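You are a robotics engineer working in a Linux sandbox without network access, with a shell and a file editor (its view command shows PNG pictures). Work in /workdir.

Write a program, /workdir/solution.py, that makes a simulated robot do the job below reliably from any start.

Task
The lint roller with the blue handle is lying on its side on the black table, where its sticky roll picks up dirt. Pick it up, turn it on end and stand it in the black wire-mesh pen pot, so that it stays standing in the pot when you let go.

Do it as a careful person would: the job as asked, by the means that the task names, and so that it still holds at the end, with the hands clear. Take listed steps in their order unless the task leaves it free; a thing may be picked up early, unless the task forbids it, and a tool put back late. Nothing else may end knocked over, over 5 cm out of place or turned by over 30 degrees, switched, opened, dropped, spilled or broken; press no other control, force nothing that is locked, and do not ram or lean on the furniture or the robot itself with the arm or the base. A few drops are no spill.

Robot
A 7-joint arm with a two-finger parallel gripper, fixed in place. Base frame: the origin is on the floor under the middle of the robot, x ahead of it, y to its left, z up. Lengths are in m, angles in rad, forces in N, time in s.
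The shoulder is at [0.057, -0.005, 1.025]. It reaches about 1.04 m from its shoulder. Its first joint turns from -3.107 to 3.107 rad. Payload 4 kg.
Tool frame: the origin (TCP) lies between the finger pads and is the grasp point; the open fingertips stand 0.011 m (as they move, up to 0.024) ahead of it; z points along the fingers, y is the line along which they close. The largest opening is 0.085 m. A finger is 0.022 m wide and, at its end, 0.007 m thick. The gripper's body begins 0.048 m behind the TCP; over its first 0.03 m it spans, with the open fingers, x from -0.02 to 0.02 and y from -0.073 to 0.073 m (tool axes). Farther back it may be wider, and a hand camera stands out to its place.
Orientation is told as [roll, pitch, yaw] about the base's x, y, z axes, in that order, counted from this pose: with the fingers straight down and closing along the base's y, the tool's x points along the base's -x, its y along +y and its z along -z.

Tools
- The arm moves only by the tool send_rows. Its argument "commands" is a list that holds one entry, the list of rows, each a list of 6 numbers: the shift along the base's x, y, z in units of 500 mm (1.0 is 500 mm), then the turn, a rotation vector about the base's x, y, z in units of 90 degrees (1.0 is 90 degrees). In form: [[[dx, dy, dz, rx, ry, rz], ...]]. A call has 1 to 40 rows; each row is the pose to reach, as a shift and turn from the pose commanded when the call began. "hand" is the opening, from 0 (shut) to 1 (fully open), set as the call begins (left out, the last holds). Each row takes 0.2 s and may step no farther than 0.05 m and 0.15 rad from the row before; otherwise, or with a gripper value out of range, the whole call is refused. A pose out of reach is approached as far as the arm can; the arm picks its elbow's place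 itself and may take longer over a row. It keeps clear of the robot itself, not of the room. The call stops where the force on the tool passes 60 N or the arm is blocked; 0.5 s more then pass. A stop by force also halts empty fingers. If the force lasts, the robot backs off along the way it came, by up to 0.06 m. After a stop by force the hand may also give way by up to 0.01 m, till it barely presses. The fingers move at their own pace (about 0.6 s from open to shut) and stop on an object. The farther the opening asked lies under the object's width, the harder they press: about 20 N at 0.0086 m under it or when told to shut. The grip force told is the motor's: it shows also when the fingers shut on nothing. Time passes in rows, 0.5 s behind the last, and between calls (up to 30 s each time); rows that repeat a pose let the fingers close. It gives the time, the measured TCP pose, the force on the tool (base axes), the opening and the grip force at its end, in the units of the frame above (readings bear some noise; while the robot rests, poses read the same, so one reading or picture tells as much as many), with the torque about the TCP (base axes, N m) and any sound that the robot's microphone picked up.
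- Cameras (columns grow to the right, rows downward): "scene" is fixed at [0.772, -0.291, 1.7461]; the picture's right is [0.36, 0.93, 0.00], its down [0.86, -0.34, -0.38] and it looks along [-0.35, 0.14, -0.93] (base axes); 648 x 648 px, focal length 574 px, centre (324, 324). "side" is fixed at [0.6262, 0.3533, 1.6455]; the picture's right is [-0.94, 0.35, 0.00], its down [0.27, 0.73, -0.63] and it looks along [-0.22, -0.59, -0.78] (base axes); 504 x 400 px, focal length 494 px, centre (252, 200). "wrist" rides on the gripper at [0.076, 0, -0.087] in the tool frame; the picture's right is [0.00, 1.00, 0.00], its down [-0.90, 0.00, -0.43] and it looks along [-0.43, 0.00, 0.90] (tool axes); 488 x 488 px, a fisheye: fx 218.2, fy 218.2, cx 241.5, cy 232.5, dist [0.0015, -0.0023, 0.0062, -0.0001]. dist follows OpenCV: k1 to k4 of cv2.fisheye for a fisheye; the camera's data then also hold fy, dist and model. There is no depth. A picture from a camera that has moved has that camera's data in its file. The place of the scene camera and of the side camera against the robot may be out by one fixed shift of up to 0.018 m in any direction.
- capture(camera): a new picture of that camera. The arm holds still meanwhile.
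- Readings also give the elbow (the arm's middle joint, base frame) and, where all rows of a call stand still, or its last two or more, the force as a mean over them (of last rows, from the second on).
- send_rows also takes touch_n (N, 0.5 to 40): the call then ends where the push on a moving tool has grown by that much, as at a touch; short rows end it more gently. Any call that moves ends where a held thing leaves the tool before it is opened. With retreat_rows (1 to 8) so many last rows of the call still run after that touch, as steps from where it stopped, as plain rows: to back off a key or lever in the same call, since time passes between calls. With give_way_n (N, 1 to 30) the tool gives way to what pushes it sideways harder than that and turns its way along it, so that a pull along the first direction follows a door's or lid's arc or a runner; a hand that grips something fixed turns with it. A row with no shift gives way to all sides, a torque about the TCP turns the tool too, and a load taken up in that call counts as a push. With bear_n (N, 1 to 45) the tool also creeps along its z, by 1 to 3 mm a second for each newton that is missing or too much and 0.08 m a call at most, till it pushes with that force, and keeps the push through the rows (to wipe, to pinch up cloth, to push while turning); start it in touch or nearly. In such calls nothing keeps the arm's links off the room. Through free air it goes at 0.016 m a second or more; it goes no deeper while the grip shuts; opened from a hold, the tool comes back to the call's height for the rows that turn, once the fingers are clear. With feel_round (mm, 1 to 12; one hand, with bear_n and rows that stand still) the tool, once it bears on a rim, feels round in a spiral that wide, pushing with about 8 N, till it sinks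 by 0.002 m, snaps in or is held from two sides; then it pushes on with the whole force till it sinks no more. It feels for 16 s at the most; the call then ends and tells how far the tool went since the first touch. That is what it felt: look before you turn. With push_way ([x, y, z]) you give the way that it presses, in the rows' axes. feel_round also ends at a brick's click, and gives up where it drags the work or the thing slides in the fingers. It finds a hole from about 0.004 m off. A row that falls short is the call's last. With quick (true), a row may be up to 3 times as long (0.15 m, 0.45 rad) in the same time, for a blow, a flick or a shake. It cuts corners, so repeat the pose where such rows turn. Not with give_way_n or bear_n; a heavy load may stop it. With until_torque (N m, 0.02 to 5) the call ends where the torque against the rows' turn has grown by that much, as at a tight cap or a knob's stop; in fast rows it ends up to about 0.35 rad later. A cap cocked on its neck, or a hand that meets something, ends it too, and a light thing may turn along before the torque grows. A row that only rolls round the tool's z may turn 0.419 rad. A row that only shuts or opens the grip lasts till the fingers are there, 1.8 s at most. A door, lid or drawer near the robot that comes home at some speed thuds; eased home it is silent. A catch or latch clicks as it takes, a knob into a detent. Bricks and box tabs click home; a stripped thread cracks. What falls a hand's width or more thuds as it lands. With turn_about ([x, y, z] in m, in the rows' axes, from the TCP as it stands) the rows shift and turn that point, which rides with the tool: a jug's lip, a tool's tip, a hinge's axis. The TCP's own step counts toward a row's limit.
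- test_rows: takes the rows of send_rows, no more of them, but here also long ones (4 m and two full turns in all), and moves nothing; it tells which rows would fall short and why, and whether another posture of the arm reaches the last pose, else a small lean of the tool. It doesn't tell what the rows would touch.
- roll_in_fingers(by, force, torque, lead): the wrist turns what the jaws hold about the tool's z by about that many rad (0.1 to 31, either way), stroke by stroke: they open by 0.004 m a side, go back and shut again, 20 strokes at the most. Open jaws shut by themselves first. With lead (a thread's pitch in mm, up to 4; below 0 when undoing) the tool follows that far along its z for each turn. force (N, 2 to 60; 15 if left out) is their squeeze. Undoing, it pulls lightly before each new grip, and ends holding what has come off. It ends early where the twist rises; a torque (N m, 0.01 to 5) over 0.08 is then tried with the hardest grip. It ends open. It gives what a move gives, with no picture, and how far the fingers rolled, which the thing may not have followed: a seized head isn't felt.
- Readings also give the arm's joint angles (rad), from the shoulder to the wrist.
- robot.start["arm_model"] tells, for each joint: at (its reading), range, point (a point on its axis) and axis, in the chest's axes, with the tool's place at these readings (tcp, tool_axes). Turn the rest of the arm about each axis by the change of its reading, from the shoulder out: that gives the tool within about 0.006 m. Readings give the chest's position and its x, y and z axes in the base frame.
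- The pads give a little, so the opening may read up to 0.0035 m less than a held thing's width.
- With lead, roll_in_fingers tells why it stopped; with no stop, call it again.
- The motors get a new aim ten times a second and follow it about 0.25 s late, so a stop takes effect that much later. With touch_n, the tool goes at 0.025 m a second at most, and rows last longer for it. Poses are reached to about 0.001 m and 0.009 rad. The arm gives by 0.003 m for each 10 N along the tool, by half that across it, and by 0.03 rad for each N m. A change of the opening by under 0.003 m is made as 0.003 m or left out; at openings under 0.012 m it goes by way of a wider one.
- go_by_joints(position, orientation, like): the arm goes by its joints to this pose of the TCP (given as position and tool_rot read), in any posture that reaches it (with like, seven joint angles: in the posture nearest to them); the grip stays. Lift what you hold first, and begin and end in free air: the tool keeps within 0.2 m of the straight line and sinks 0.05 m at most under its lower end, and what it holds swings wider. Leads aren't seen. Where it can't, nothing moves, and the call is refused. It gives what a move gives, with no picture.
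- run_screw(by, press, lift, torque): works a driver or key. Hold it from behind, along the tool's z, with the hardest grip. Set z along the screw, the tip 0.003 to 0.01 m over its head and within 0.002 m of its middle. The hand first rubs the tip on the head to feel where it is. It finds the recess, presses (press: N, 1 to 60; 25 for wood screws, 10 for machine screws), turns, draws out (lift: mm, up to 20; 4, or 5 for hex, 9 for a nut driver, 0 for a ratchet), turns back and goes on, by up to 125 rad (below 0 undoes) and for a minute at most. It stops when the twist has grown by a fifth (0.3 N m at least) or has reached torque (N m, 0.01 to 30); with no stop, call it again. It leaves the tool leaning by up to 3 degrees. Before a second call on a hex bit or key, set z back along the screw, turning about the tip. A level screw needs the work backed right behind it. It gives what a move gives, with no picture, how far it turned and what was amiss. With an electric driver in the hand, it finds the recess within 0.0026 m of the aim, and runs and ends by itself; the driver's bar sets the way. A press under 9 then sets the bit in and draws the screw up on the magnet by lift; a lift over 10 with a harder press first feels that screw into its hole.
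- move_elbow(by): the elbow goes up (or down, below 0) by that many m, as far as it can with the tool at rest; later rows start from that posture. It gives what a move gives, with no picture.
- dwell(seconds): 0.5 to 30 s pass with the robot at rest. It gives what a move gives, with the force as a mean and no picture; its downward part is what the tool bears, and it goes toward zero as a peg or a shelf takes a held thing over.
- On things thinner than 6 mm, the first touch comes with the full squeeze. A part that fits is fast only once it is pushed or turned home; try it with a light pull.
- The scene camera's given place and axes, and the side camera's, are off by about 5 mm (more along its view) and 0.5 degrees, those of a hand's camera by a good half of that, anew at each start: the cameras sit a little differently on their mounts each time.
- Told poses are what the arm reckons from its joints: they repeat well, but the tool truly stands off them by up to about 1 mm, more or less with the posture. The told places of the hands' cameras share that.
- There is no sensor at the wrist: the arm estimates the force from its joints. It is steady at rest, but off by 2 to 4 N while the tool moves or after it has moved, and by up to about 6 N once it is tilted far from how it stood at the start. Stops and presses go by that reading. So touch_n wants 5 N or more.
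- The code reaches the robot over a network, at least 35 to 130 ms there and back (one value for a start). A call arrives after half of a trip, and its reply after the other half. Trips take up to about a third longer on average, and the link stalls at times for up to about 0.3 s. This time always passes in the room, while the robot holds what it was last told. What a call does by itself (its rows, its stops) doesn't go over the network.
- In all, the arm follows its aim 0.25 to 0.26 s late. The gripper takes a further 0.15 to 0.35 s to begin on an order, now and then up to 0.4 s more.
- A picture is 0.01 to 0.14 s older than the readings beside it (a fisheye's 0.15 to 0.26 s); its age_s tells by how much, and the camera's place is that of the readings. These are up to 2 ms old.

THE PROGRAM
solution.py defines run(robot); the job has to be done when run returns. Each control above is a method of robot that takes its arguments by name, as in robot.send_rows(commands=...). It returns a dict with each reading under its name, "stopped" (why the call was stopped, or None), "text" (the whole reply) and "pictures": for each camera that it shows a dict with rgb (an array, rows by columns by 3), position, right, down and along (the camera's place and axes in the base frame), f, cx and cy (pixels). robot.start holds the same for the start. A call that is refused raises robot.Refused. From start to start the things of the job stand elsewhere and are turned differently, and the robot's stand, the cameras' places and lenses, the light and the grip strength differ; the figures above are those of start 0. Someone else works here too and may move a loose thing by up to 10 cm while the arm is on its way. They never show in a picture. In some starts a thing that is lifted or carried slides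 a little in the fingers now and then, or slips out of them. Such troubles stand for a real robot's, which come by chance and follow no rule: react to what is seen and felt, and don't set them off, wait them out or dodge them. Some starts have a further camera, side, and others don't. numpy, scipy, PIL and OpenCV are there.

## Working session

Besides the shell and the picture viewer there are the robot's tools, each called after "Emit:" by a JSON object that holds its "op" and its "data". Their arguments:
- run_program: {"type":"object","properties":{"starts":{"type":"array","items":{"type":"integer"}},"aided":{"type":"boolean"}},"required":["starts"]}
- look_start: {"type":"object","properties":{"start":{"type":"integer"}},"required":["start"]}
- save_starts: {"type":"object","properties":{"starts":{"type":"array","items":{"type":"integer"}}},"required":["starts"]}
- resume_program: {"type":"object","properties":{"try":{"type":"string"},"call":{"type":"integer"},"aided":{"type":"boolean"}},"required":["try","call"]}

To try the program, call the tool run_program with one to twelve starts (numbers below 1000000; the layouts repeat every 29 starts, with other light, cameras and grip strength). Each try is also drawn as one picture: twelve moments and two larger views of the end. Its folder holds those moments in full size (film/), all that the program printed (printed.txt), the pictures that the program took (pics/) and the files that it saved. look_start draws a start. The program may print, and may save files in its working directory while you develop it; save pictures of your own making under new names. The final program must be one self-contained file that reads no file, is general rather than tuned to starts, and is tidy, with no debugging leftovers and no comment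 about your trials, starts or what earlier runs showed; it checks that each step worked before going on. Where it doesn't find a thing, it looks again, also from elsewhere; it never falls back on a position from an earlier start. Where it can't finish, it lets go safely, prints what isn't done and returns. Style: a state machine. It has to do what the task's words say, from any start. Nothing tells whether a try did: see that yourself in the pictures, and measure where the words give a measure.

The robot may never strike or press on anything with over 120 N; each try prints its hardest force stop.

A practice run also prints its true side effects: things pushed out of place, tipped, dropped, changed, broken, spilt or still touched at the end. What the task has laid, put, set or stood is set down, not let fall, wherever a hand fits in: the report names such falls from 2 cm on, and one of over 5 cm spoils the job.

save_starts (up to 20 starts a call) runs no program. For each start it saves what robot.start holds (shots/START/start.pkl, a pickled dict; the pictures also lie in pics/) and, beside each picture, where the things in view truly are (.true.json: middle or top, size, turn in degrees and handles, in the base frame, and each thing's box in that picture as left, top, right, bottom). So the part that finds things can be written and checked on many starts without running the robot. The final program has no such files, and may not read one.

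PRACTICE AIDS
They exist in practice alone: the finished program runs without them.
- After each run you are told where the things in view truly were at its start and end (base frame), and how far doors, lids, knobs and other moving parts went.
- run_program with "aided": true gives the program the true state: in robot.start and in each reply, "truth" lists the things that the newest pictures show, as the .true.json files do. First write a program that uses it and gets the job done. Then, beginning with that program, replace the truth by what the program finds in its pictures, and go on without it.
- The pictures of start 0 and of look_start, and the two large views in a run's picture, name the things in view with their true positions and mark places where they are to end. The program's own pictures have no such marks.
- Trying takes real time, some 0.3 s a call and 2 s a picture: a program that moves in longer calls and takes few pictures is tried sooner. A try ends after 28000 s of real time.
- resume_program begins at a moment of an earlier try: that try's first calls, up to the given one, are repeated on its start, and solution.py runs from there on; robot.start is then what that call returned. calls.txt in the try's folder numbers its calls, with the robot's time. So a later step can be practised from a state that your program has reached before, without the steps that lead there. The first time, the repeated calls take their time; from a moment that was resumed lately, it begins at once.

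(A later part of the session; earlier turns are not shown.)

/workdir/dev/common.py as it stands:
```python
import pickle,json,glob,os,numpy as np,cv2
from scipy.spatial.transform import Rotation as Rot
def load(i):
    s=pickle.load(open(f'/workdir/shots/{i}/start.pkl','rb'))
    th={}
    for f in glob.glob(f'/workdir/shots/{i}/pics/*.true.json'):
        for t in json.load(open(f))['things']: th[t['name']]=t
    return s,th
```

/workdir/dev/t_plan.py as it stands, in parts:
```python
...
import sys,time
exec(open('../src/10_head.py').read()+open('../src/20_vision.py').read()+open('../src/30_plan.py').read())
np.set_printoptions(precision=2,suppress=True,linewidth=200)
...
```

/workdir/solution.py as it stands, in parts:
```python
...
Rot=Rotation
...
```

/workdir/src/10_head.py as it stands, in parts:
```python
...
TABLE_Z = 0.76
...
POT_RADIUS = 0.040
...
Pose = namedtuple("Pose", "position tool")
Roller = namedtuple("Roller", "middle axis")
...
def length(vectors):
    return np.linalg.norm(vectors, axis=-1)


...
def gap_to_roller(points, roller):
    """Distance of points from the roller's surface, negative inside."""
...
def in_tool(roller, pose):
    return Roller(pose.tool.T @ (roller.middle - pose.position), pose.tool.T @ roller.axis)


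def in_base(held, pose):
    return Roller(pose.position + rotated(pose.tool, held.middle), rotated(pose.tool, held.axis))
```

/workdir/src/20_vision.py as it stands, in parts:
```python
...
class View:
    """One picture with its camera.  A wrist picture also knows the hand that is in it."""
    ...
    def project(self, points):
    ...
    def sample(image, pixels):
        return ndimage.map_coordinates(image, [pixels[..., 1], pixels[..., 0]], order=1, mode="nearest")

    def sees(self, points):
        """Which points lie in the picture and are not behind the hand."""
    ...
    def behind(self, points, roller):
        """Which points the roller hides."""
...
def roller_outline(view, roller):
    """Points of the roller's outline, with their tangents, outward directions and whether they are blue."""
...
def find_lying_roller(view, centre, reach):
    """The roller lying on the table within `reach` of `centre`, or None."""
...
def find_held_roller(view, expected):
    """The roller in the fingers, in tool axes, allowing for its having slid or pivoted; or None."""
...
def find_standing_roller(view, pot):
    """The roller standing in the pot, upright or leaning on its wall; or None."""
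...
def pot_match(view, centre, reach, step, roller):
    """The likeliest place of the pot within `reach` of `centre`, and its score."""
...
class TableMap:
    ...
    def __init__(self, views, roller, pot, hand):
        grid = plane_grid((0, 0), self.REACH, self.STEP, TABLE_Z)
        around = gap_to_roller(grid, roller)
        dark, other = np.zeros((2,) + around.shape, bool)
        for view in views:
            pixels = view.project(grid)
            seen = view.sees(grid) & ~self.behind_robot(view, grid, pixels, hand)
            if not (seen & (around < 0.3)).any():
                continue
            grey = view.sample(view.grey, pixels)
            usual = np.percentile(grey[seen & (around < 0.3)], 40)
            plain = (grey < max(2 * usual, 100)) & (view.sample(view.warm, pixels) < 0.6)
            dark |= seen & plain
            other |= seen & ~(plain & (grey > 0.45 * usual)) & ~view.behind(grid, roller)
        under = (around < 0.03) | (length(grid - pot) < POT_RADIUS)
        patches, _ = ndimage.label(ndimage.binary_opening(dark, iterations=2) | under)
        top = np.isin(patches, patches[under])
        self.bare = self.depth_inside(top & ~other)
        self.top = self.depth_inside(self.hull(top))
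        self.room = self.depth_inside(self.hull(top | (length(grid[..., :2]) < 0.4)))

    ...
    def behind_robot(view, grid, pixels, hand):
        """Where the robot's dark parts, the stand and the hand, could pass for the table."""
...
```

View /workdir/v/c.png

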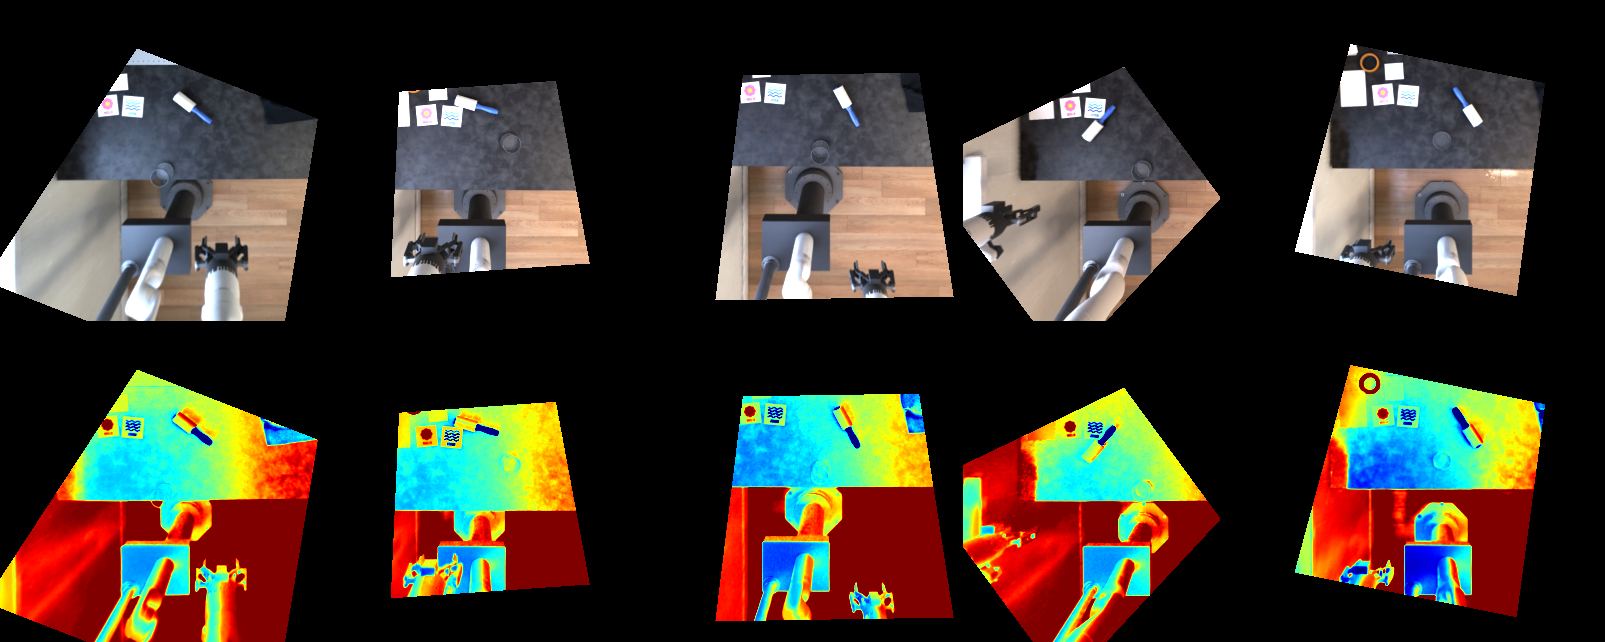

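```bash
cd /workdir && python3 - <<'EOF'
p='src/20_vision.py';s=open(p).read()
old=s[s.index("        around = gap_to_roller(grid, roller)\n"):s.index("        self.bare = self.depth_inside")]
new='''        around = gap_to_roller(grid, roller)
        under = (around < 0.04) | (length(grid - pot) < POT_RADIUS + 0.02)
        top, other = under.copy(), np.zeros_like(under)
        for view in sorted(views, key=lambda view: view.hand is not None):
            pixels = view.project(grid)
            seen = view.sees(grid) & ~self.behind_robot(view, grid, pixels, hand)
            if not (seen & (around < 0.3)).any():
                continue
            grey = view.sample(ndimage.gaussian_filter(view.grey, 1.0), pixels)
            usual = np.percentile(grey[seen & (around < 0.3)], 40)
            dark = seen & (grey < max(2 * usual, 100)) & (view.sample(view.warm, pixels) < 0.6)
            even = ndimage.morphological_gradient(np.log(grey + 10), 3) < 0.3
            patches, _ = ndimage.label(ndimage.binary_opening(dark & even, iterations=2) | under)
            top |= ndimage.binary_dilation(np.isin(patches, patches[under]), iterations=2, mask=dark)
            other |= seen & ~(dark & (grey > 0.45 * usual)) & ~view.behind(grid, roller)
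        top = ndimage.binary_fill_holes(top)
'''
s=s.replace(old,new);open(p,'w').write(s)
EOF
cd dev && python3 t_plan.py 0 15 ../v/a.png && python3 t_plan.py 15 29 ../v/b.png
```

```text
 0 [pot lean 35 bank 0 face 1 short 4] bearing 62 q [-0.9   0.35 -0.    2.   -0.89  1.39 -0.74] maxz 1.03 0.2s
 1 [pot lean 35 bank 10 face 1 short 8] bearing 53 q [-1.99  0.39 -0.    1.91 -1.06  1.22 -0.91] maxz 1.03 0.2s
 2 [rel lean -15 bank -5 face -1 short 5] move 0.14 swing 60 [pot lean 35 bank 0 face 1 short 4] bearing -40 q [0.74 0.37 0.   1.96 1.27 0.96 1.  ] maxz 1.03 0.5s
 3 [pot lean 35 bank -25 face 1 short 16] bearing 76 q [-0.14  0.41 -0.    1.87 -0.7   1.58 -0.65] maxz 1.03 0.2s
 4 [pot lean 35 bank -25 face 1 short 16] bearing 71 q [-0.76  0.74 -0.    1.24 -0.92  1.51 -1.1 ] maxz 1.03 0.2s
 5 [rel lean -15 bank 35 face 1 short 18] move 0.25 swing 90 [pot lean 35 bank 0 face 1 short 4] bearing 37 q [-0.65  0.38 -0.    1.94 -1.31  0.9  -1.04] maxz 1.03 0.4s
 6 [pot lean 35 bank 0 face 1 short 4] bearing -45 q [0.35 0.4  0.   1.9  1.18 1.06 0.99] maxz 1.03 0.2s
 7 [rel lean 0 bank -20 face -1 short 9] move 0.19 swing 15 [pot lean 35 bank 0 face 1 short 4] bearing 71 q [-0.95  0.48 -0.    1.76 -0.85  1.48 -0.8 ] maxz 1.03 0.5s
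 8 [rel lean 0 bank 20 face 1 short 9] move 0.16 swing 60 [pot lean 35 bank 0 face 1 short 4] bearing 76 q [-0.8   0.87 -0.    1.   -0.91  1.62 -1.16] maxz 1.03 0.5s
 9 [pot lean 35 bank 0 face 1 short 4] bearing 50 q [-0.87  0.36 -0.    1.98 -1.1   1.16 -0.9 ] maxz 1.03 0.2s
10 [pot lean 25 bank -25 face 1 short 15] bearing -66 q [0.63 0.52 0.   1.88 0.95 1.53 0.65] maxz 1.03 0.2s
11 [rel lean -15 bank 10 face 1 short 7] move 0.15 swing 45 [pot lean 35 bank 0 face 1 short 4] bearing -72 q [0.54 0.56 0.   1.63 0.88 1.48 0.87] maxz 1.03 0.5s
12 [rel lean -15 bank 0 face -1 short 4] move 0.19 swing 45 [pot lean 35 bank 0 face 1 short 4] bearing 47 q [-0.57  0.39 -0.    1.92 -1.16  1.09 -0.97] maxz 1.03 0.4s
13 [pot lean 35 bank 0 face 1 short 4] bearing -51 q [0.74 0.55 0.   1.64 1.11 1.14 1.09] maxz 1.03 0.2s
14 [pot lean 35 bank 0 face 1 short 4] bearing 57 q [-1.15  0.32 -0.    2.04 -0.95  1.32 -0.78] maxz 1.03 0.2s
15 [pot lean 35 bank -5 face 1 short 6] bearing 82 q [-0.04  0.42 -0.    1.87 -0.65  1.61 -0.59] maxz 1.03 0.2s
16 [rel lean -15 bank 0 face -1 short 4] move 0.20 swing 90 [pot lean 35 bank 0 face 1 short 4] bearing 71 q [-0.23  0.72 -0.    1.31 -0.93  1.49 -1.07] maxz 1.03 0.5s
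17 [pot lean 35 bank 25 face 1 short 16] bearing -79 q [0.72 0.55 0.   1.62 0.78 1.6  0.79] maxz 1.03 0.2s
18 [pot lean 35 bank -5 face 1 short 6] bearing 74 q [-0.77  0.54 -0.    1.65 -0.85  1.51 -0.84] maxz 1.03 0.2s
19 [rel lean -5 bank 0 face 1 short 2] move 0.23 swing 45 [pot lean 35 bank 0 face 1 short 4] bearing 75 q [-0.73  0.63 -0.    1.49 -0.86  1.53 -0.91] maxz 1.03 0.5s
20 [rel lean -15 bank -15 face 1 short 9] move 0.31 swing 30 [pot lean 35 bank 0 face 1 short 4] bearing -51 q [0.36 0.59 0.   1.57 1.11 1.13 1.14] maxz 1.03 0.4s
21 [rel lean -15 bank 0 face -1 short 4] move 0.22 swing 60 [pot lean 35 bank 0 face 1 short 4] bearing -81 q [0.54 0.58 0.   1.58 0.78 1.6  0.79] maxz 1.03 0.5s
22 [rel lean 0 bank 20 face 1 short 9] move 0.26 swing 0 [pot lean 35 bank 0 face 1 short 4] bearing -68 q [0.58 0.61 0.   1.53 0.94 1.42 0.98] maxz 1.03 0.4s
23 [pot lean 35 bank 0 face 1 short 4] bearing 32 q [-0.07  0.48 -0.    1.77 -1.36  0.75 -1.19] maxz 1.03 0.2s
24 [rel lean -15 bank 5 face 1 short 5] move 0.03 swing 75 [pot lean 35 bank 0 face 1 short 4] bearing 67 q [-0.62  0.39 -0.    1.93 -0.84  1.44 -0.73] maxz 1.03 0.5s
25 [pot lean 35 bank -15 face 1 short 11] bearing 73 q [-0.39  0.57 -0.    1.59 -0.86  1.51 -0.88] maxz 1.03 0.2s
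26 [pot lean 35 bank 0 face 1 short 4] bearing 62 q [-0.84  0.55 -0.    1.64 -0.99  1.33 -0.98] maxz 1.03 0.2s
27 [rel lean -15 bank 5 face -1 short 5] move 0.27 swing 30 [pot lean 35 bank 5 face 1 short 6] bearing -61 q [0.42 0.62 0.   1.5  1.01 1.31 1.07] maxz 1.03 0.4s
28 [rel lean -15 bank 0 face 1 short 4] move 0.18 swing 75 [pot lean 35 bank 0 face 1 short 4] bearing 74 q [-0.71  0.61 -0.    1.54 -0.88  1.51 -0.91] maxz 1.03 0.5s
```

View /workdir/v/a.png

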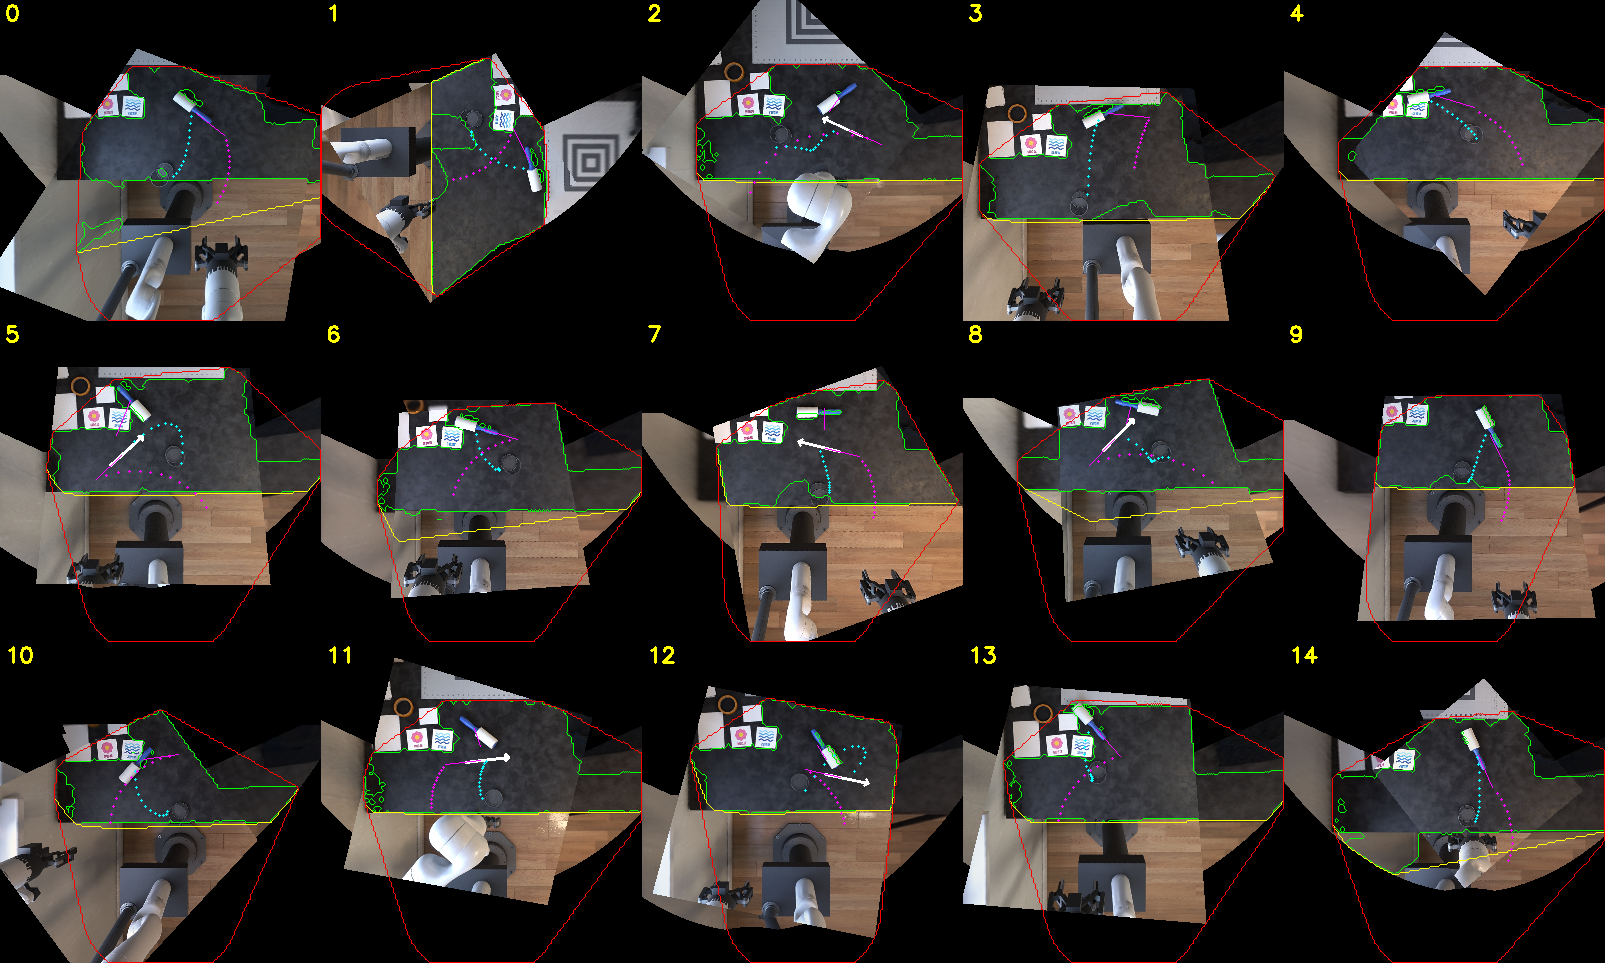

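View /workdir/v/b.png

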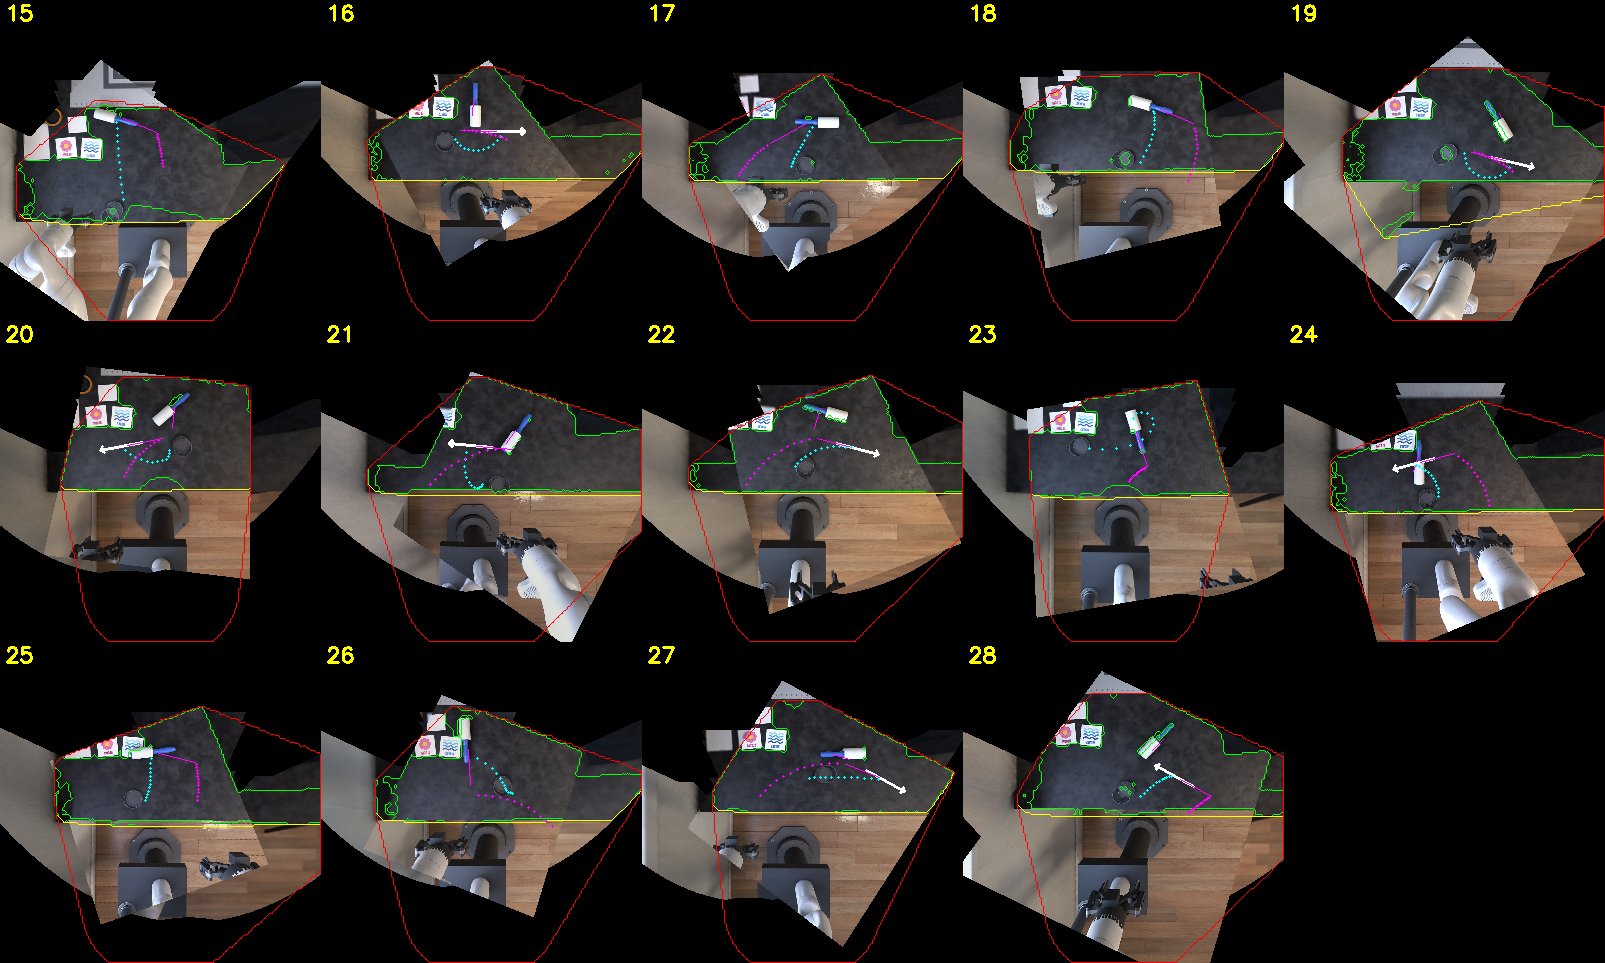

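```bash
cd /workdir && python3 - <<'EOF'
p='src/20_vision.py';s=open(p).read()
s=s.replace("""        under = (around < 0.04) | (length(grid - pot) < POT_RADIUS + 0.02)
        top, other = under.copy(), np.zeros_like(under)
""","""        under = around < 0.04
        top, other = under | (length(grid - pot) < POT_RADIUS), np.zeros_like(under)
""").replace("(grey < max(2 * usual, 100))","(grey < 2 * usual)").replace("sorted(views, key=lambda view: view.hand is not None)","views")
open(p,'w').write(s)
EOF
cd dev && python3 t_plan.py 0 20 ../v/a.png | cut -c1-130 && python3 -c "
import cv2;im=cv2.imread('../v/a.png');cv2.imwrite('../v/a.png',cv2.resize(im,None,fx=0.75,fy=0.75,interpolation=cv2.INTER_AREA))"
```

```text
 0 [pot lean 35 bank 0 face 1 short 4] bearing 72 q [-0.84  0.44 -0.    1.84 -0.81  1.49 -0.73] maxz 1.03 0.2s
 1 [pot lean 30 bank 20 face 1 short 13] bearing 63 q [-2.01  0.54 -0.    1.74 -1.01  1.42 -0.84] maxz 1.03 0.2s
 2 [rel lean -15 bank -5 face -1 short 5] move 0.07 swing 60 [pot lean 35 bank 0 face 1 short 4] bearing 70 q [-0.41  0.69 -0.    
 3 [pot lean 35 bank -25 face 1 short 16] bearing 76 q [-0.14  0.41 -0.    1.87 -0.7   1.58 -0.65] maxz 1.03 0.2s
 4 [pot lean 35 bank -25 face 1 short 16] bearing 71 q [-0.76  0.74 -0.    1.24 -0.92  1.51 -1.1 ] maxz 1.03 0.2s
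 5 [rel lean -15 bank 35 face 1 short 18] move 0.24 swing 90 [pot lean 35 bank 0 face 1 short 4] bearing 37 q [-0.65  0.38 -0.    
 6 [pot lean 35 bank 0 face 1 short 4] bearing -45 q [0.35 0.4  0.   1.9  1.18 1.06 0.99] maxz 1.03 0.2s
 7 [rel lean 0 bank -20 face -1 short 9] move 0.19 swing 15 [pot lean 35 bank 0 face 1 short 4] bearing 71 q [-0.95  0.48 -0.    1
 8 [rel lean 0 bank 20 face 1 short 9] move 0.19 swing 75 [pot lean 35 bank 0 face 1 short 4] bearing 46 q [-0.81  0.52 -0.    1.7
 9 [pot lean 35 bank 0 face 1 short 4] bearing 50 q [-0.87  0.36 -0.    1.98 -1.1   1.16 -0.9 ] maxz 1.03 0.2s
10 [rel lean 0 bank 0 face 1 short 2] move 0.16 swing 45 [pot lean 35 bank 0 face 1 short 4] bearing -86 q [0.44 0.6  0.   1.54 0.
11 [rel lean -15 bank 10 face 1 short 7] move 0.15 swing 45 [pot lean 35 bank 0 face 1 short 4] bearing -72 q [0.54 0.56 0.   1.63
12 [rel lean -15 bank 0 face -1 short 4] move 0.19 swing 45 [pot lean 35 bank 0 face 1 short 4] bearing 47 q [-0.57  0.39 -0.    1
13 [pot lean 35 bank 0 face 1 short 4] bearing -41 q [0.72 0.45 0.   1.83 1.24 0.96 1.08] maxz 1.03 0.2s
14 [pot lean 35 bank 0 face 1 short 4] bearing 57 q [-1.15  0.32 -0.    2.04 -0.95  1.32 -0.78] maxz 1.03 0.2s
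15 [pot lean 35 bank -5 face 1 short 6] bearing 82 q [-0.04  0.42 -0.    1.87 -0.65  1.61 -0.59] maxz 1.03 0.2s
16 [rel lean -15 bank 0 face -1 short 4] move 0.23 swing 75 [pot lean 35 bank 0 face 1 short 4] bearing 61 q [-0.25  0.61 -0.    1
17 [pot lean 30 bank 25 face 1 short 16] bearing -49 q [0.91 0.3  0.   2.16 1.08 1.29 0.7 ] maxz 1.03 0.2s
18 [pot lean 25 bank -25 face 1 short 15] bearing -46 q [0.83 0.37 0.   2.18 1.21 1.29 0.62] maxz 1.03 0.2s
19 [rel lean -5 bank 0 face 1 short 2] move 0.19 swing 75 [pot lean 35 bank 0 face 1 short 4] bearing 75 q [-0.73  0.63 -0.    1.4
```

View /workdir/v/a.png

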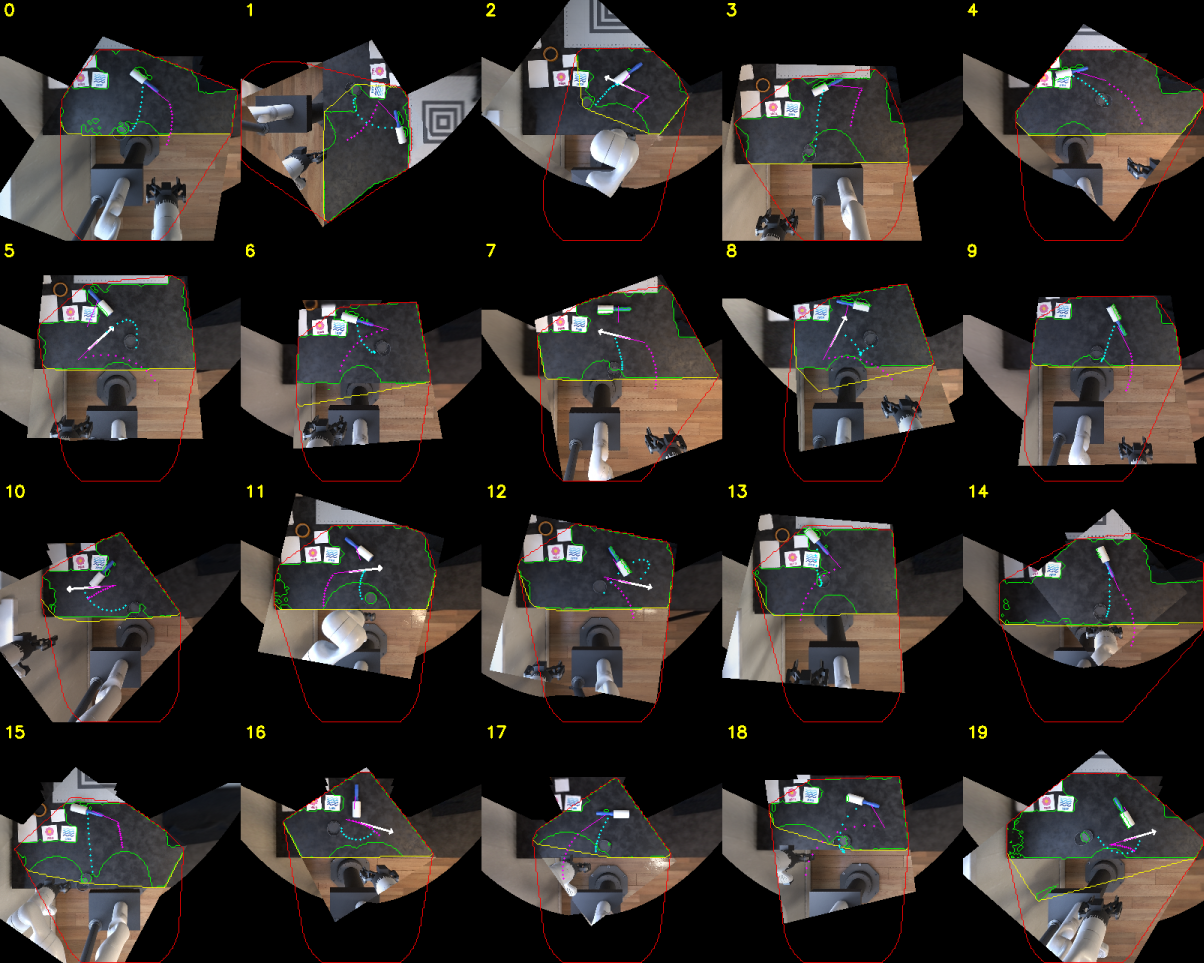

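```bash
cd /workdir && python3 - <<'EOF'
p='src/20_vision.py';s=open(p).read()
s=s.replace("""        under = around < 0.04
        top, other = under | (length(grid - pot) < POT_RADIUS), np.zeros_like(under)
        for view in views:
""","""        top, other = around < 0.04, np.zeros(around.shape, bool)
        for view in sorted(views, key=lambda view: view.hand is not None):
""").replace("""            patches, _ = ndimage.label(ndimage.binary_opening(dark & even, iterations=2) | under)
            top |= ndimage.binary_dilation(np.isin(patches, patches[under]), iterations=2, mask=dark)
""","""            seeds = (around < 0.04) | ndimage.binary_erosion(top, iterations=8)
            patches, _ = ndimage.label(ndimage.binary_opening(dark & even, iterations=2) | seeds)
            top |= ndimage.binary_dilation(np.isin(patches, patches[seeds]), iterations=2, mask=dark)
""").replace("        top = ndimage.binary_fill_holes(top)\n","        top = ndimage.binary_fill_holes(top | (length(grid - pot) < POT_RADIUS))\n")
open(p,'w').write(s)
EOF
cd dev && python3 t_plan.py 0 29 ../v/a.png | cut -c1-130 && python3 -c "
import cv2;im=cv2.imread('../v/a.png');cv2.imwrite('../v/a.png',cv2.resize(im,None,fx=0.6,fy=0.6,interpolation=cv2.INTER_AREA))"
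```

```text
 0 [pot lean 35 bank 0 face 1 short 4] bearing 72 q [-0.84  0.44 -0.    1.84 -0.81  1.49 -0.73] maxz 1.03 0.2s
 1 [pot lean 30 bank 20 face 1 short 13] bearing 63 q [-2.01  0.54 -0.    1.74 -1.01  1.42 -0.84] maxz 1.03 0.2s
 2 [rel lean -15 bank -5 face -1 short 5] move 0.14 swing 60 [pot lean 35 bank 0 face 1 short 4] bearing -40 q [0.74 0.37 0.   1.9
 3 [pot lean 35 bank -25 face 1 short 16] bearing 76 q [-0.14  0.41 -0.    1.87 -0.7   1.58 -0.65] maxz 1.03 0.2s
 4 [pot lean 35 bank -25 face 1 short 16] bearing 71 q [-0.76  0.74 -0.    1.24 -0.92  1.51 -1.1 ] maxz 1.03 0.2s
 5 [rel lean -15 bank 35 face 1 short 18] move 0.25 swing 90 [pot lean 35 bank 0 face 1 short 4] bearing 37 q [-0.65  0.38 -0.    
 6 [pot lean 35 bank 0 face 1 short 4] bearing -45 q [0.35 0.4  0.   1.9  1.18 1.06 0.99] maxz 1.03 0.2s
 7 [rel lean 0 bank -20 face -1 short 9] move 0.19 swing 15 [pot lean 35 bank 0 face 1 short 4] bearing 71 q [-0.95  0.48 -0.    1
 8 [rel lean 0 bank 20 face 1 short 9] move 0.16 swing 60 [pot lean 35 bank 0 face 1 short 4] bearing 76 q [-0.8   0.87 -0.    1. 
 9 [pot lean 35 bank 0 face 1 short 4] bearing 50 q [-0.87  0.36 -0.    1.98 -1.1   1.16 -0.9 ] maxz 1.03 0.2s
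10 [pot lean 25 bank -25 face 1 short 15] bearing -66 q [0.63 0.52 0.   1.88 0.95 1.53 0.65] maxz 1.03 0.2s
11 [rel lean -15 bank 10 face 1 short 7] move 0.15 swing 45 [pot lean 35 bank 0 face 1 short 4] bearing -72 q [0.54 0.56 0.   1.63
12 [rel lean -15 bank 0 face -1 short 4] move 0.19 swing 45 [pot lean 35 bank 0 face 1 short 4] bearing 47 q [-0.57  0.39 -0.    1
13 [pot lean 35 bank 0 face 1 short 4] bearing -51 q [0.74 0.55 0.   1.64 1.11 1.14 1.09] maxz 1.03 0.2s
14 [pot lean 35 bank 0 face 1 short 4] bearing 57 q [-1.15  0.32 -0.    2.04 -0.95  1.32 -0.78] maxz 1.03 0.2s
15 [pot lean 35 bank -5 face 1 short 6] bearing 82 q [-0.04  0.42 -0.    1.87 -0.65  1.61 -0.59] maxz 1.03 0.2s
16 [rel lean -15 bank 0 face -1 short 4] move 0.20 swing 90 [pot lean 35 bank 0 face 1 short 4] bearing 71 q [-0.23  0.72 -0.    1
17 [pot lean 35 bank 25 face 1 short 16] bearing -79 q [0.72 0.55 0.   1.62 0.78 1.6  0.79] maxz 1.03 0.2s
18 [pot lean 35 bank -5 face 1 short 6] bearing 74 q [-0.77  0.54 -0.    1.65 -0.85  1.51 -0.84] maxz 1.03 0.2s
19 [rel lean -5 bank 0 face 1 short 2] move 0.23 swing 45 [pot lean 35 bank 0 face 1 short 4] bearing 75 q [-0.73  0.63 -0.    1.4
20 [rel lean -15 bank -15 face 1 short 9] move 0.31 swing 30 [pot lean 35 bank 0 face 1 short 4] bearing -51 q [0.36 0.59 0.   1.5
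21 [rel lean -15 bank 0 face -1 short 4] move 0.22 swing 60 [pot lean 35 bank 0 face 1 short 4] bearing -81 q [0.54 0.58 0.   1.58
22 [rel lean 0 bank 20 face 1 short 9] move 0.26 swing 0 [pot lean 35 bank 0 face 1 short 4] bearing -68 q [0.58 0.61 0.   1.53 0.
23 [pot lean 35 bank 0 face 1 short 4] bearing 32 q [-0.07  0.48 -0.    1.77 -1.36  0.75 -1.19] maxz 1.03 0.2s
24 [rel lean -15 bank 5 face 1 short 5] move 0.03 swing 75 [pot lean 35 bank 0 face 1 short 4] bearing 67 q [-0.62  0.39 -0.    1.
25 [pot lean 35 bank -15 face 1 short 11] bearing 73 q [-0.39  0.57 -0.    1.59 -0.86  1.51 -0.88] maxz 1.03 0.2s
26 [pot lean 35 bank 0 face 1 short 4] bearing 62 q [-0.84  0.55 -0.    1.64 -0.99  1.33 -0.98] maxz 1.03 0.2s
27 [rel lean -15 bank 5 face -1 short 5] move 0.27 swing 30 [pot lean 35 bank 5 face 1 short 6] bearing -61 q [0.42 0.62 0.   1.5 
28 [rel lean -15 bank 0 face 1 short 4] move 0.18 swing 75 [pot lean 35 bank 0 face 1 short 4] bearing 74 q [-0.71  0.61 -0.    1.
```

View /workdir/v/a.png

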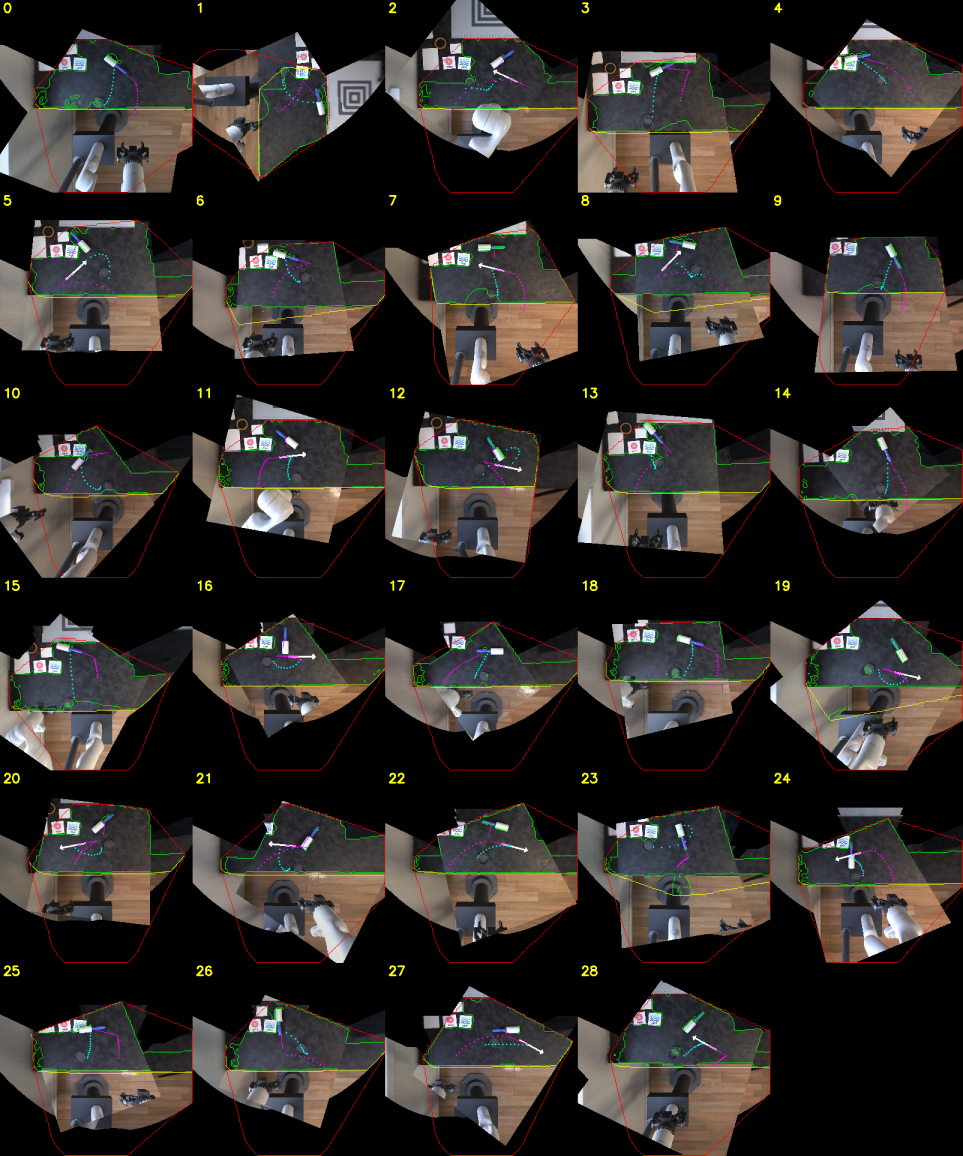

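```bash
cd /workdir/dev && cat > t_log.py <<'EOF'
from common import *
import sys,time
exec(open('../src/10_head.py').read()+open('../src/20_vision.py').read()+open('../src/30_plan.py').read())
np.set_printoptions(precision=1,suppress=True,linewidth=200)
R0=np.diag([-1.,1,-1])
for run in sys.argv[1:]:
  log=pickle.load(open(f'../runs/{run}/log.pkl','rb'));exp=None;P=None
  for tag,cam,p,last,truth in log:
    th={t['name']:t for t in truth}
    hand=Pose(np.array(last['position']),Rot.from_euler('xyz',last['tool_rot']).as_matrix()@R0)
    v=View(p,hand if cam=='wrist' else None,last['grip_width'])
    if 'lint roller' not in th or 'sticky roll' not in th: continue
    r=Roller(np.array(th['lint roller']['centre']),np.array(th['sticky roll']['axis']))
    if 'pen pot' in th: P=np.array(th['pen pot']['centre']);P[2]=TABLE_Z
    out=f'{run} {tag} {cam}';t=time.time()
    if tag in('shut','lift','lift2','near','top','half','down') and cam=='wrist':
        h=in_tool(r,hand)
        if exp is None: exp=h
        f=find_held_roller(v,exp)
        out+=' held '+('None' if f is None else f'{1000*(f.middle-h.middle)} ax {np.degrees(f.axis-h.axis)} end {1000*(f.middle+.108*f.axis-h.middle-.108*h.axis)}')
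    if tag in('open','back'):
        f=find_standing_roller(v,P)
        out+=' stand '+('None' if f is None else f'{1000*(f.middle-r.middle)} ax {np.degrees(f.axis-r.axis)}')
    if tag in('pre','pre2','at'):
        f=find_lying_roller(v,r.middle,0.15)
        out+=' lying '+('None' if f is None else f'{1000*(f.middle-r.middle)} ax {np.degrees(f.axis-r.axis)}')
    if P is not None:
        pl,sc=pot_match(v,P+(0.02,-0.01,0),0.14,0.0015,r);pl,sc=pot_match(v,pl,0.004,0.0005,r)
        out+=f' pot {1000*(pl-P)[:2]} {sc:.2f}'
    print(out,'%.2fs'%(time.time()-t))
EOF
python3 t_log.py 004_start14 004_start9
```

```text
004_start14 pre wrist lying [4.2 2.8 0. ] ax [0.  0.2 0. ] pot [159. -39.] 0.14 0.15s
004_start14 pre scene lying [0.7 6.3 0. ] ax [0.1 0.1 0. ] pot [-3.   6.5] 0.72 0.11s
004_start14 pre side lying [6.5 3.1 0. ] ax [0.1 0.1 0. ] pot [-5.  -4.5] 0.21 0.11s
004_start14 pre2 wrist lying [6.1 2.  0. ] ax [0.1 0.1 0. ] pot [157.5  81. ] 0.11 0.13s
004_start14 at wrist lying [4.3 2.8 0. ] ax [-0.   0.3  0. ] pot [145.5 104.5] 0.04 0.11s
004_start14 at scene lying [2.5 6.8 0. ] ax [0.  0.2 0. ] pot [-3.   6.5] 0.73 0.09s
004_start14 at side lying [6.1 2.8 0. ] ax [0.1 0.1 0. ] pot [1.  1.5] 0.23 0.10s
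004_start14 shut wrist held [ 3.5 -1.5  4.5] ax [-1.  -0.1  1.7] end [ 1.6 -1.8  7.6] pot [145. 101.] 0.04 0.12s
004_start14 lift wrist held [ 9.8 -0.5  5.6] ax [-3.5 -1.2  4.3] end [ 3.2 -2.7 13.7] pot [144.5 102.5] 0.04 0.12s
004_start14 lift2 wrist held [11.8 -0.2  4. ] ax [ 2.7  0.8 -3. ] end [16.9  1.4 -1.6] pot [159.5 111.5] 0.08 0.12s
004_start14 lift2 scene pot [-3.   6.5] 0.73 0.07s
004_start14 lift2 side pot [-5.5 -4.5] 0.21 0.06s
004_start14 near wrist held [ 7.7 -2.6  6.1] ax [-3.2  0.1  3.4] end [ 1.6 -2.4 12.5] pot [5.  1.5] 0.31 0.12s
004_start14 near scene pot [-3.   6.5] 0.70 0.07s
004_start14 near side pot [-5.5 -4.5] 0.21 0.07s
004_start14 top wrist held [ 8.2 -2.7  4.6] ax [-3.5  0.5  3.7] end [ 1.6 -1.9 11.6] pot [3.  1.5] 0.57 0.13s
004_start14 top scene pot [-3.   6.5] 0.80 0.07s
004_start14 top side pot [-5.  -4.5] 0.24 0.06s
004_start14 half wrist held [ 8.  -2.   9.7] ax [-0.8 -0.3  1. ] end [ 6.5 -2.6 11.5] pot [3.  1.5] 0.47 0.13s
004_start14 down wrist held None pot [4. 2.] 0.37 0.13s
004_start14 down scene pot [-2.5  6.5] 0.65 0.07s
004_start14 down side pot [-2. -3.] 0.42 0.07s
004_start14 open wrist stand None pot [4. 2.] 0.38 0.12s
004_start14 back wrist stand [ 1.1 -2.8 -4.5] ax [-5.2 -7.1  0.7] pot [6. 3.] 0.29 0.11s
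004_start14 back scene stand [-0.2  6.1 -0.5] ax [-1.1  0.2  0. ] pot [-2.5  6.5] 0.80 0.10s
004_start14 back side stand [-1.5 -1.9 -4.5] ax [-0.1 -0.1  0. ] pot [-2.5 -2.5] 0.44 0.10s
004_start9 pre wrist lying [-0.1 -3.6  0. ] ax [ 0.  -0.3  0. ] pot [-2. -1.] 0.49 0.15s
004_start9 pre scene lying [20.1 -8.3  0. ] ax [ 0.1 -0.5  0. ] pot [17.5 -7.5] 0.84 0.11s
004_start9 pre side lying [ 8.4 -7.7  0. ] ax [ 0.  -0.3  0. ] pot [ 1.  -8.5] 0.51 0.11s
004_start9 pre2 wrist lying [-0.1 -2.2  0. ] ax [-0.  -0.3  0. ] pot [ 133.5 -108. ] 0.18 0.14s
004_start9 at wrist lying [7.7 0.4 0. ] ax [-0.1 -0.1  0. ] pot [160.5 -87.5] 0.18 0.12s
004_start9 at scene lying [19.8 -8.5  0. ] ax [ 0.1 -0.5  0. ] pot [17. -7.] 0.84 0.09s
004_start9 at side lying [ 8.4 -7.7  0. ] ax [ 0.  -0.3  0. ] pot [ 1.  -8.5] 0.50 0.11s
004_start9 shut wrist held [5.5 2.6 0.7] ax [-3.3 -0.3  3.8] end [-0.7  2.1  7.8] pot [153.5 -97.5] 0.17 0.12s
004_start9 lift wrist held [5.7 2.9 2. ] ax [-4.2  0.1  3.2] end [-2.3  3.1  8. ] pot [ 99. -13.] 0.13 0.12s
004_start9 lift2 wrist held [6.5 3.4 8.3] ax [ 1.3  0.2 -0.9] end [9.  3.8 6.6] pot [ 54. 105.] 0.13 0.12s
004_start9 lift2 scene pot [17.5 -7.5] 0.86 0.06s
004_start9 lift2 side pot [ 1.  -8.5] 0.54 0.07s
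004_start9 near wrist held [ 6.2  2.  11.6] ax [ 2.6 -0.2 -2.4] end [11.2  1.6  7.1] pot [-1.  5.] 0.52 0.13s
004_start9 near scene pot [17.  -7.5] 0.81 0.07s
004_start9 near side pot [ 1.  -8.5] 0.49 0.07s
004_start9 top wrist held [7.5 0.6 1.3] ax [-4.9  1.   3.4] end [-1.8  2.5  7.7] pot [-1.5  2.5] 0.58 0.12s
004_start9 top scene pot [16.5 -7. ] 0.70 0.07s
004_start9 top side pot [ 1. -9.] 0.47 0.07s
004_start9 half wrist held [7.9 1.2 3.7] ax [-4.5  0.3  2.7] end [-0.6  1.8  8.8] pot [-0.5  5. ] 0.42 0.12s
004_start9 down wrist held [7.3 1.7 1.8] ax [-5.1  0.4  3.4] end [-2.3  2.4  8.1] pot [-0.5 15. ] 0.21 0.12s
004_start9 down scene pot [-67.5 -60. ] 0.25 0.06s
004_start9 down side pot [ 1.  -9.5] 0.45 0.06s
004_start9 open wrist stand [ 2.5 10.9  3.7] ax [-3.9 -7.8  0.7] pot [-2. 12.] 0.26 0.11s
004_start9 back wrist stand [ 1.9 10.5  1.3] ax [-2.6 -5.7  0.3] pot [0. 9.] 0.57 0.11s
004_start9 back scene stand [13.6 -6.  -0.3] ax [-2.9  0.2  0.1] pot [16.5 -6. ] 0.67 0.09s
004_start9 back side stand [ 0.8 -8.4 -4.3] ax [-0.4 -0.4  0. ] pot [ 1. -8.] 0.42 0.09s
```

```bash
cd /workdir/dev && cat > t_over.py <<'EOF'
from common import *
import sys,time
exec(open('../src/10_head.py').read()+open('../src/20_vision.py').read()+open('../src/30_plan.py').read())
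np.set_printoptions(precision=1,suppress=True,linewidth=200)
R0=np.diag([-1.,1,-1]);ims=[]
for run,tags in (('004_start14',('lift','near','down')),('004_start9',('lift','near','back'))):
  log=pickle.load(open(f'../runs/{run}/log.pkl','rb'));exp=None;P=None
  for tag,cam,p,last,truth in log:
    if cam!='wrist' or tag not in tags: continue
    th={t['name']:t for t in truth}
    hand=Pose(np.array(last['position']),Rot.from_euler('xyz',last['tool_rot']).as_matrix()@R0)
    v=View(p,hand,last['grip_width'])
    r=Roller(np.array(th['lint roller']['centre']),np.array(th['sticky roll']['axis']))
    h=in_tool(r,hand);f=find_held_roller(v,h) if tag!='back' else in_tool(find_standing_roller(v,np.array(th['pen pot']['centre'])),hand)
    k=1.5;im=cv2.resize(p['rgb'][:,:,::-1],None,fx=k,fy=k,interpolation=cv2.INTER_CUBIC)
    for ro,c in((r,(0,255,0)),(f and in_base(f,hand),(0,0,255))):
        if ro is None: continue
        pts=roller_outline(v,ro)[0]
        for u,s in zip(v.project(pts),v.sees(pts)):
            if s: cv2.circle(im,tuple(np.round((u+.5)*k-.5).astype(int)),1,c,-1)
    ims.append(im[60:,110:-110])
cv2.imwrite('../v/c.png',np.vstack([np.hstack(ims[:3]),np.hstack(ims[3:])]))
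EOF
python3 t_over.py
```

```text
(no output)
```

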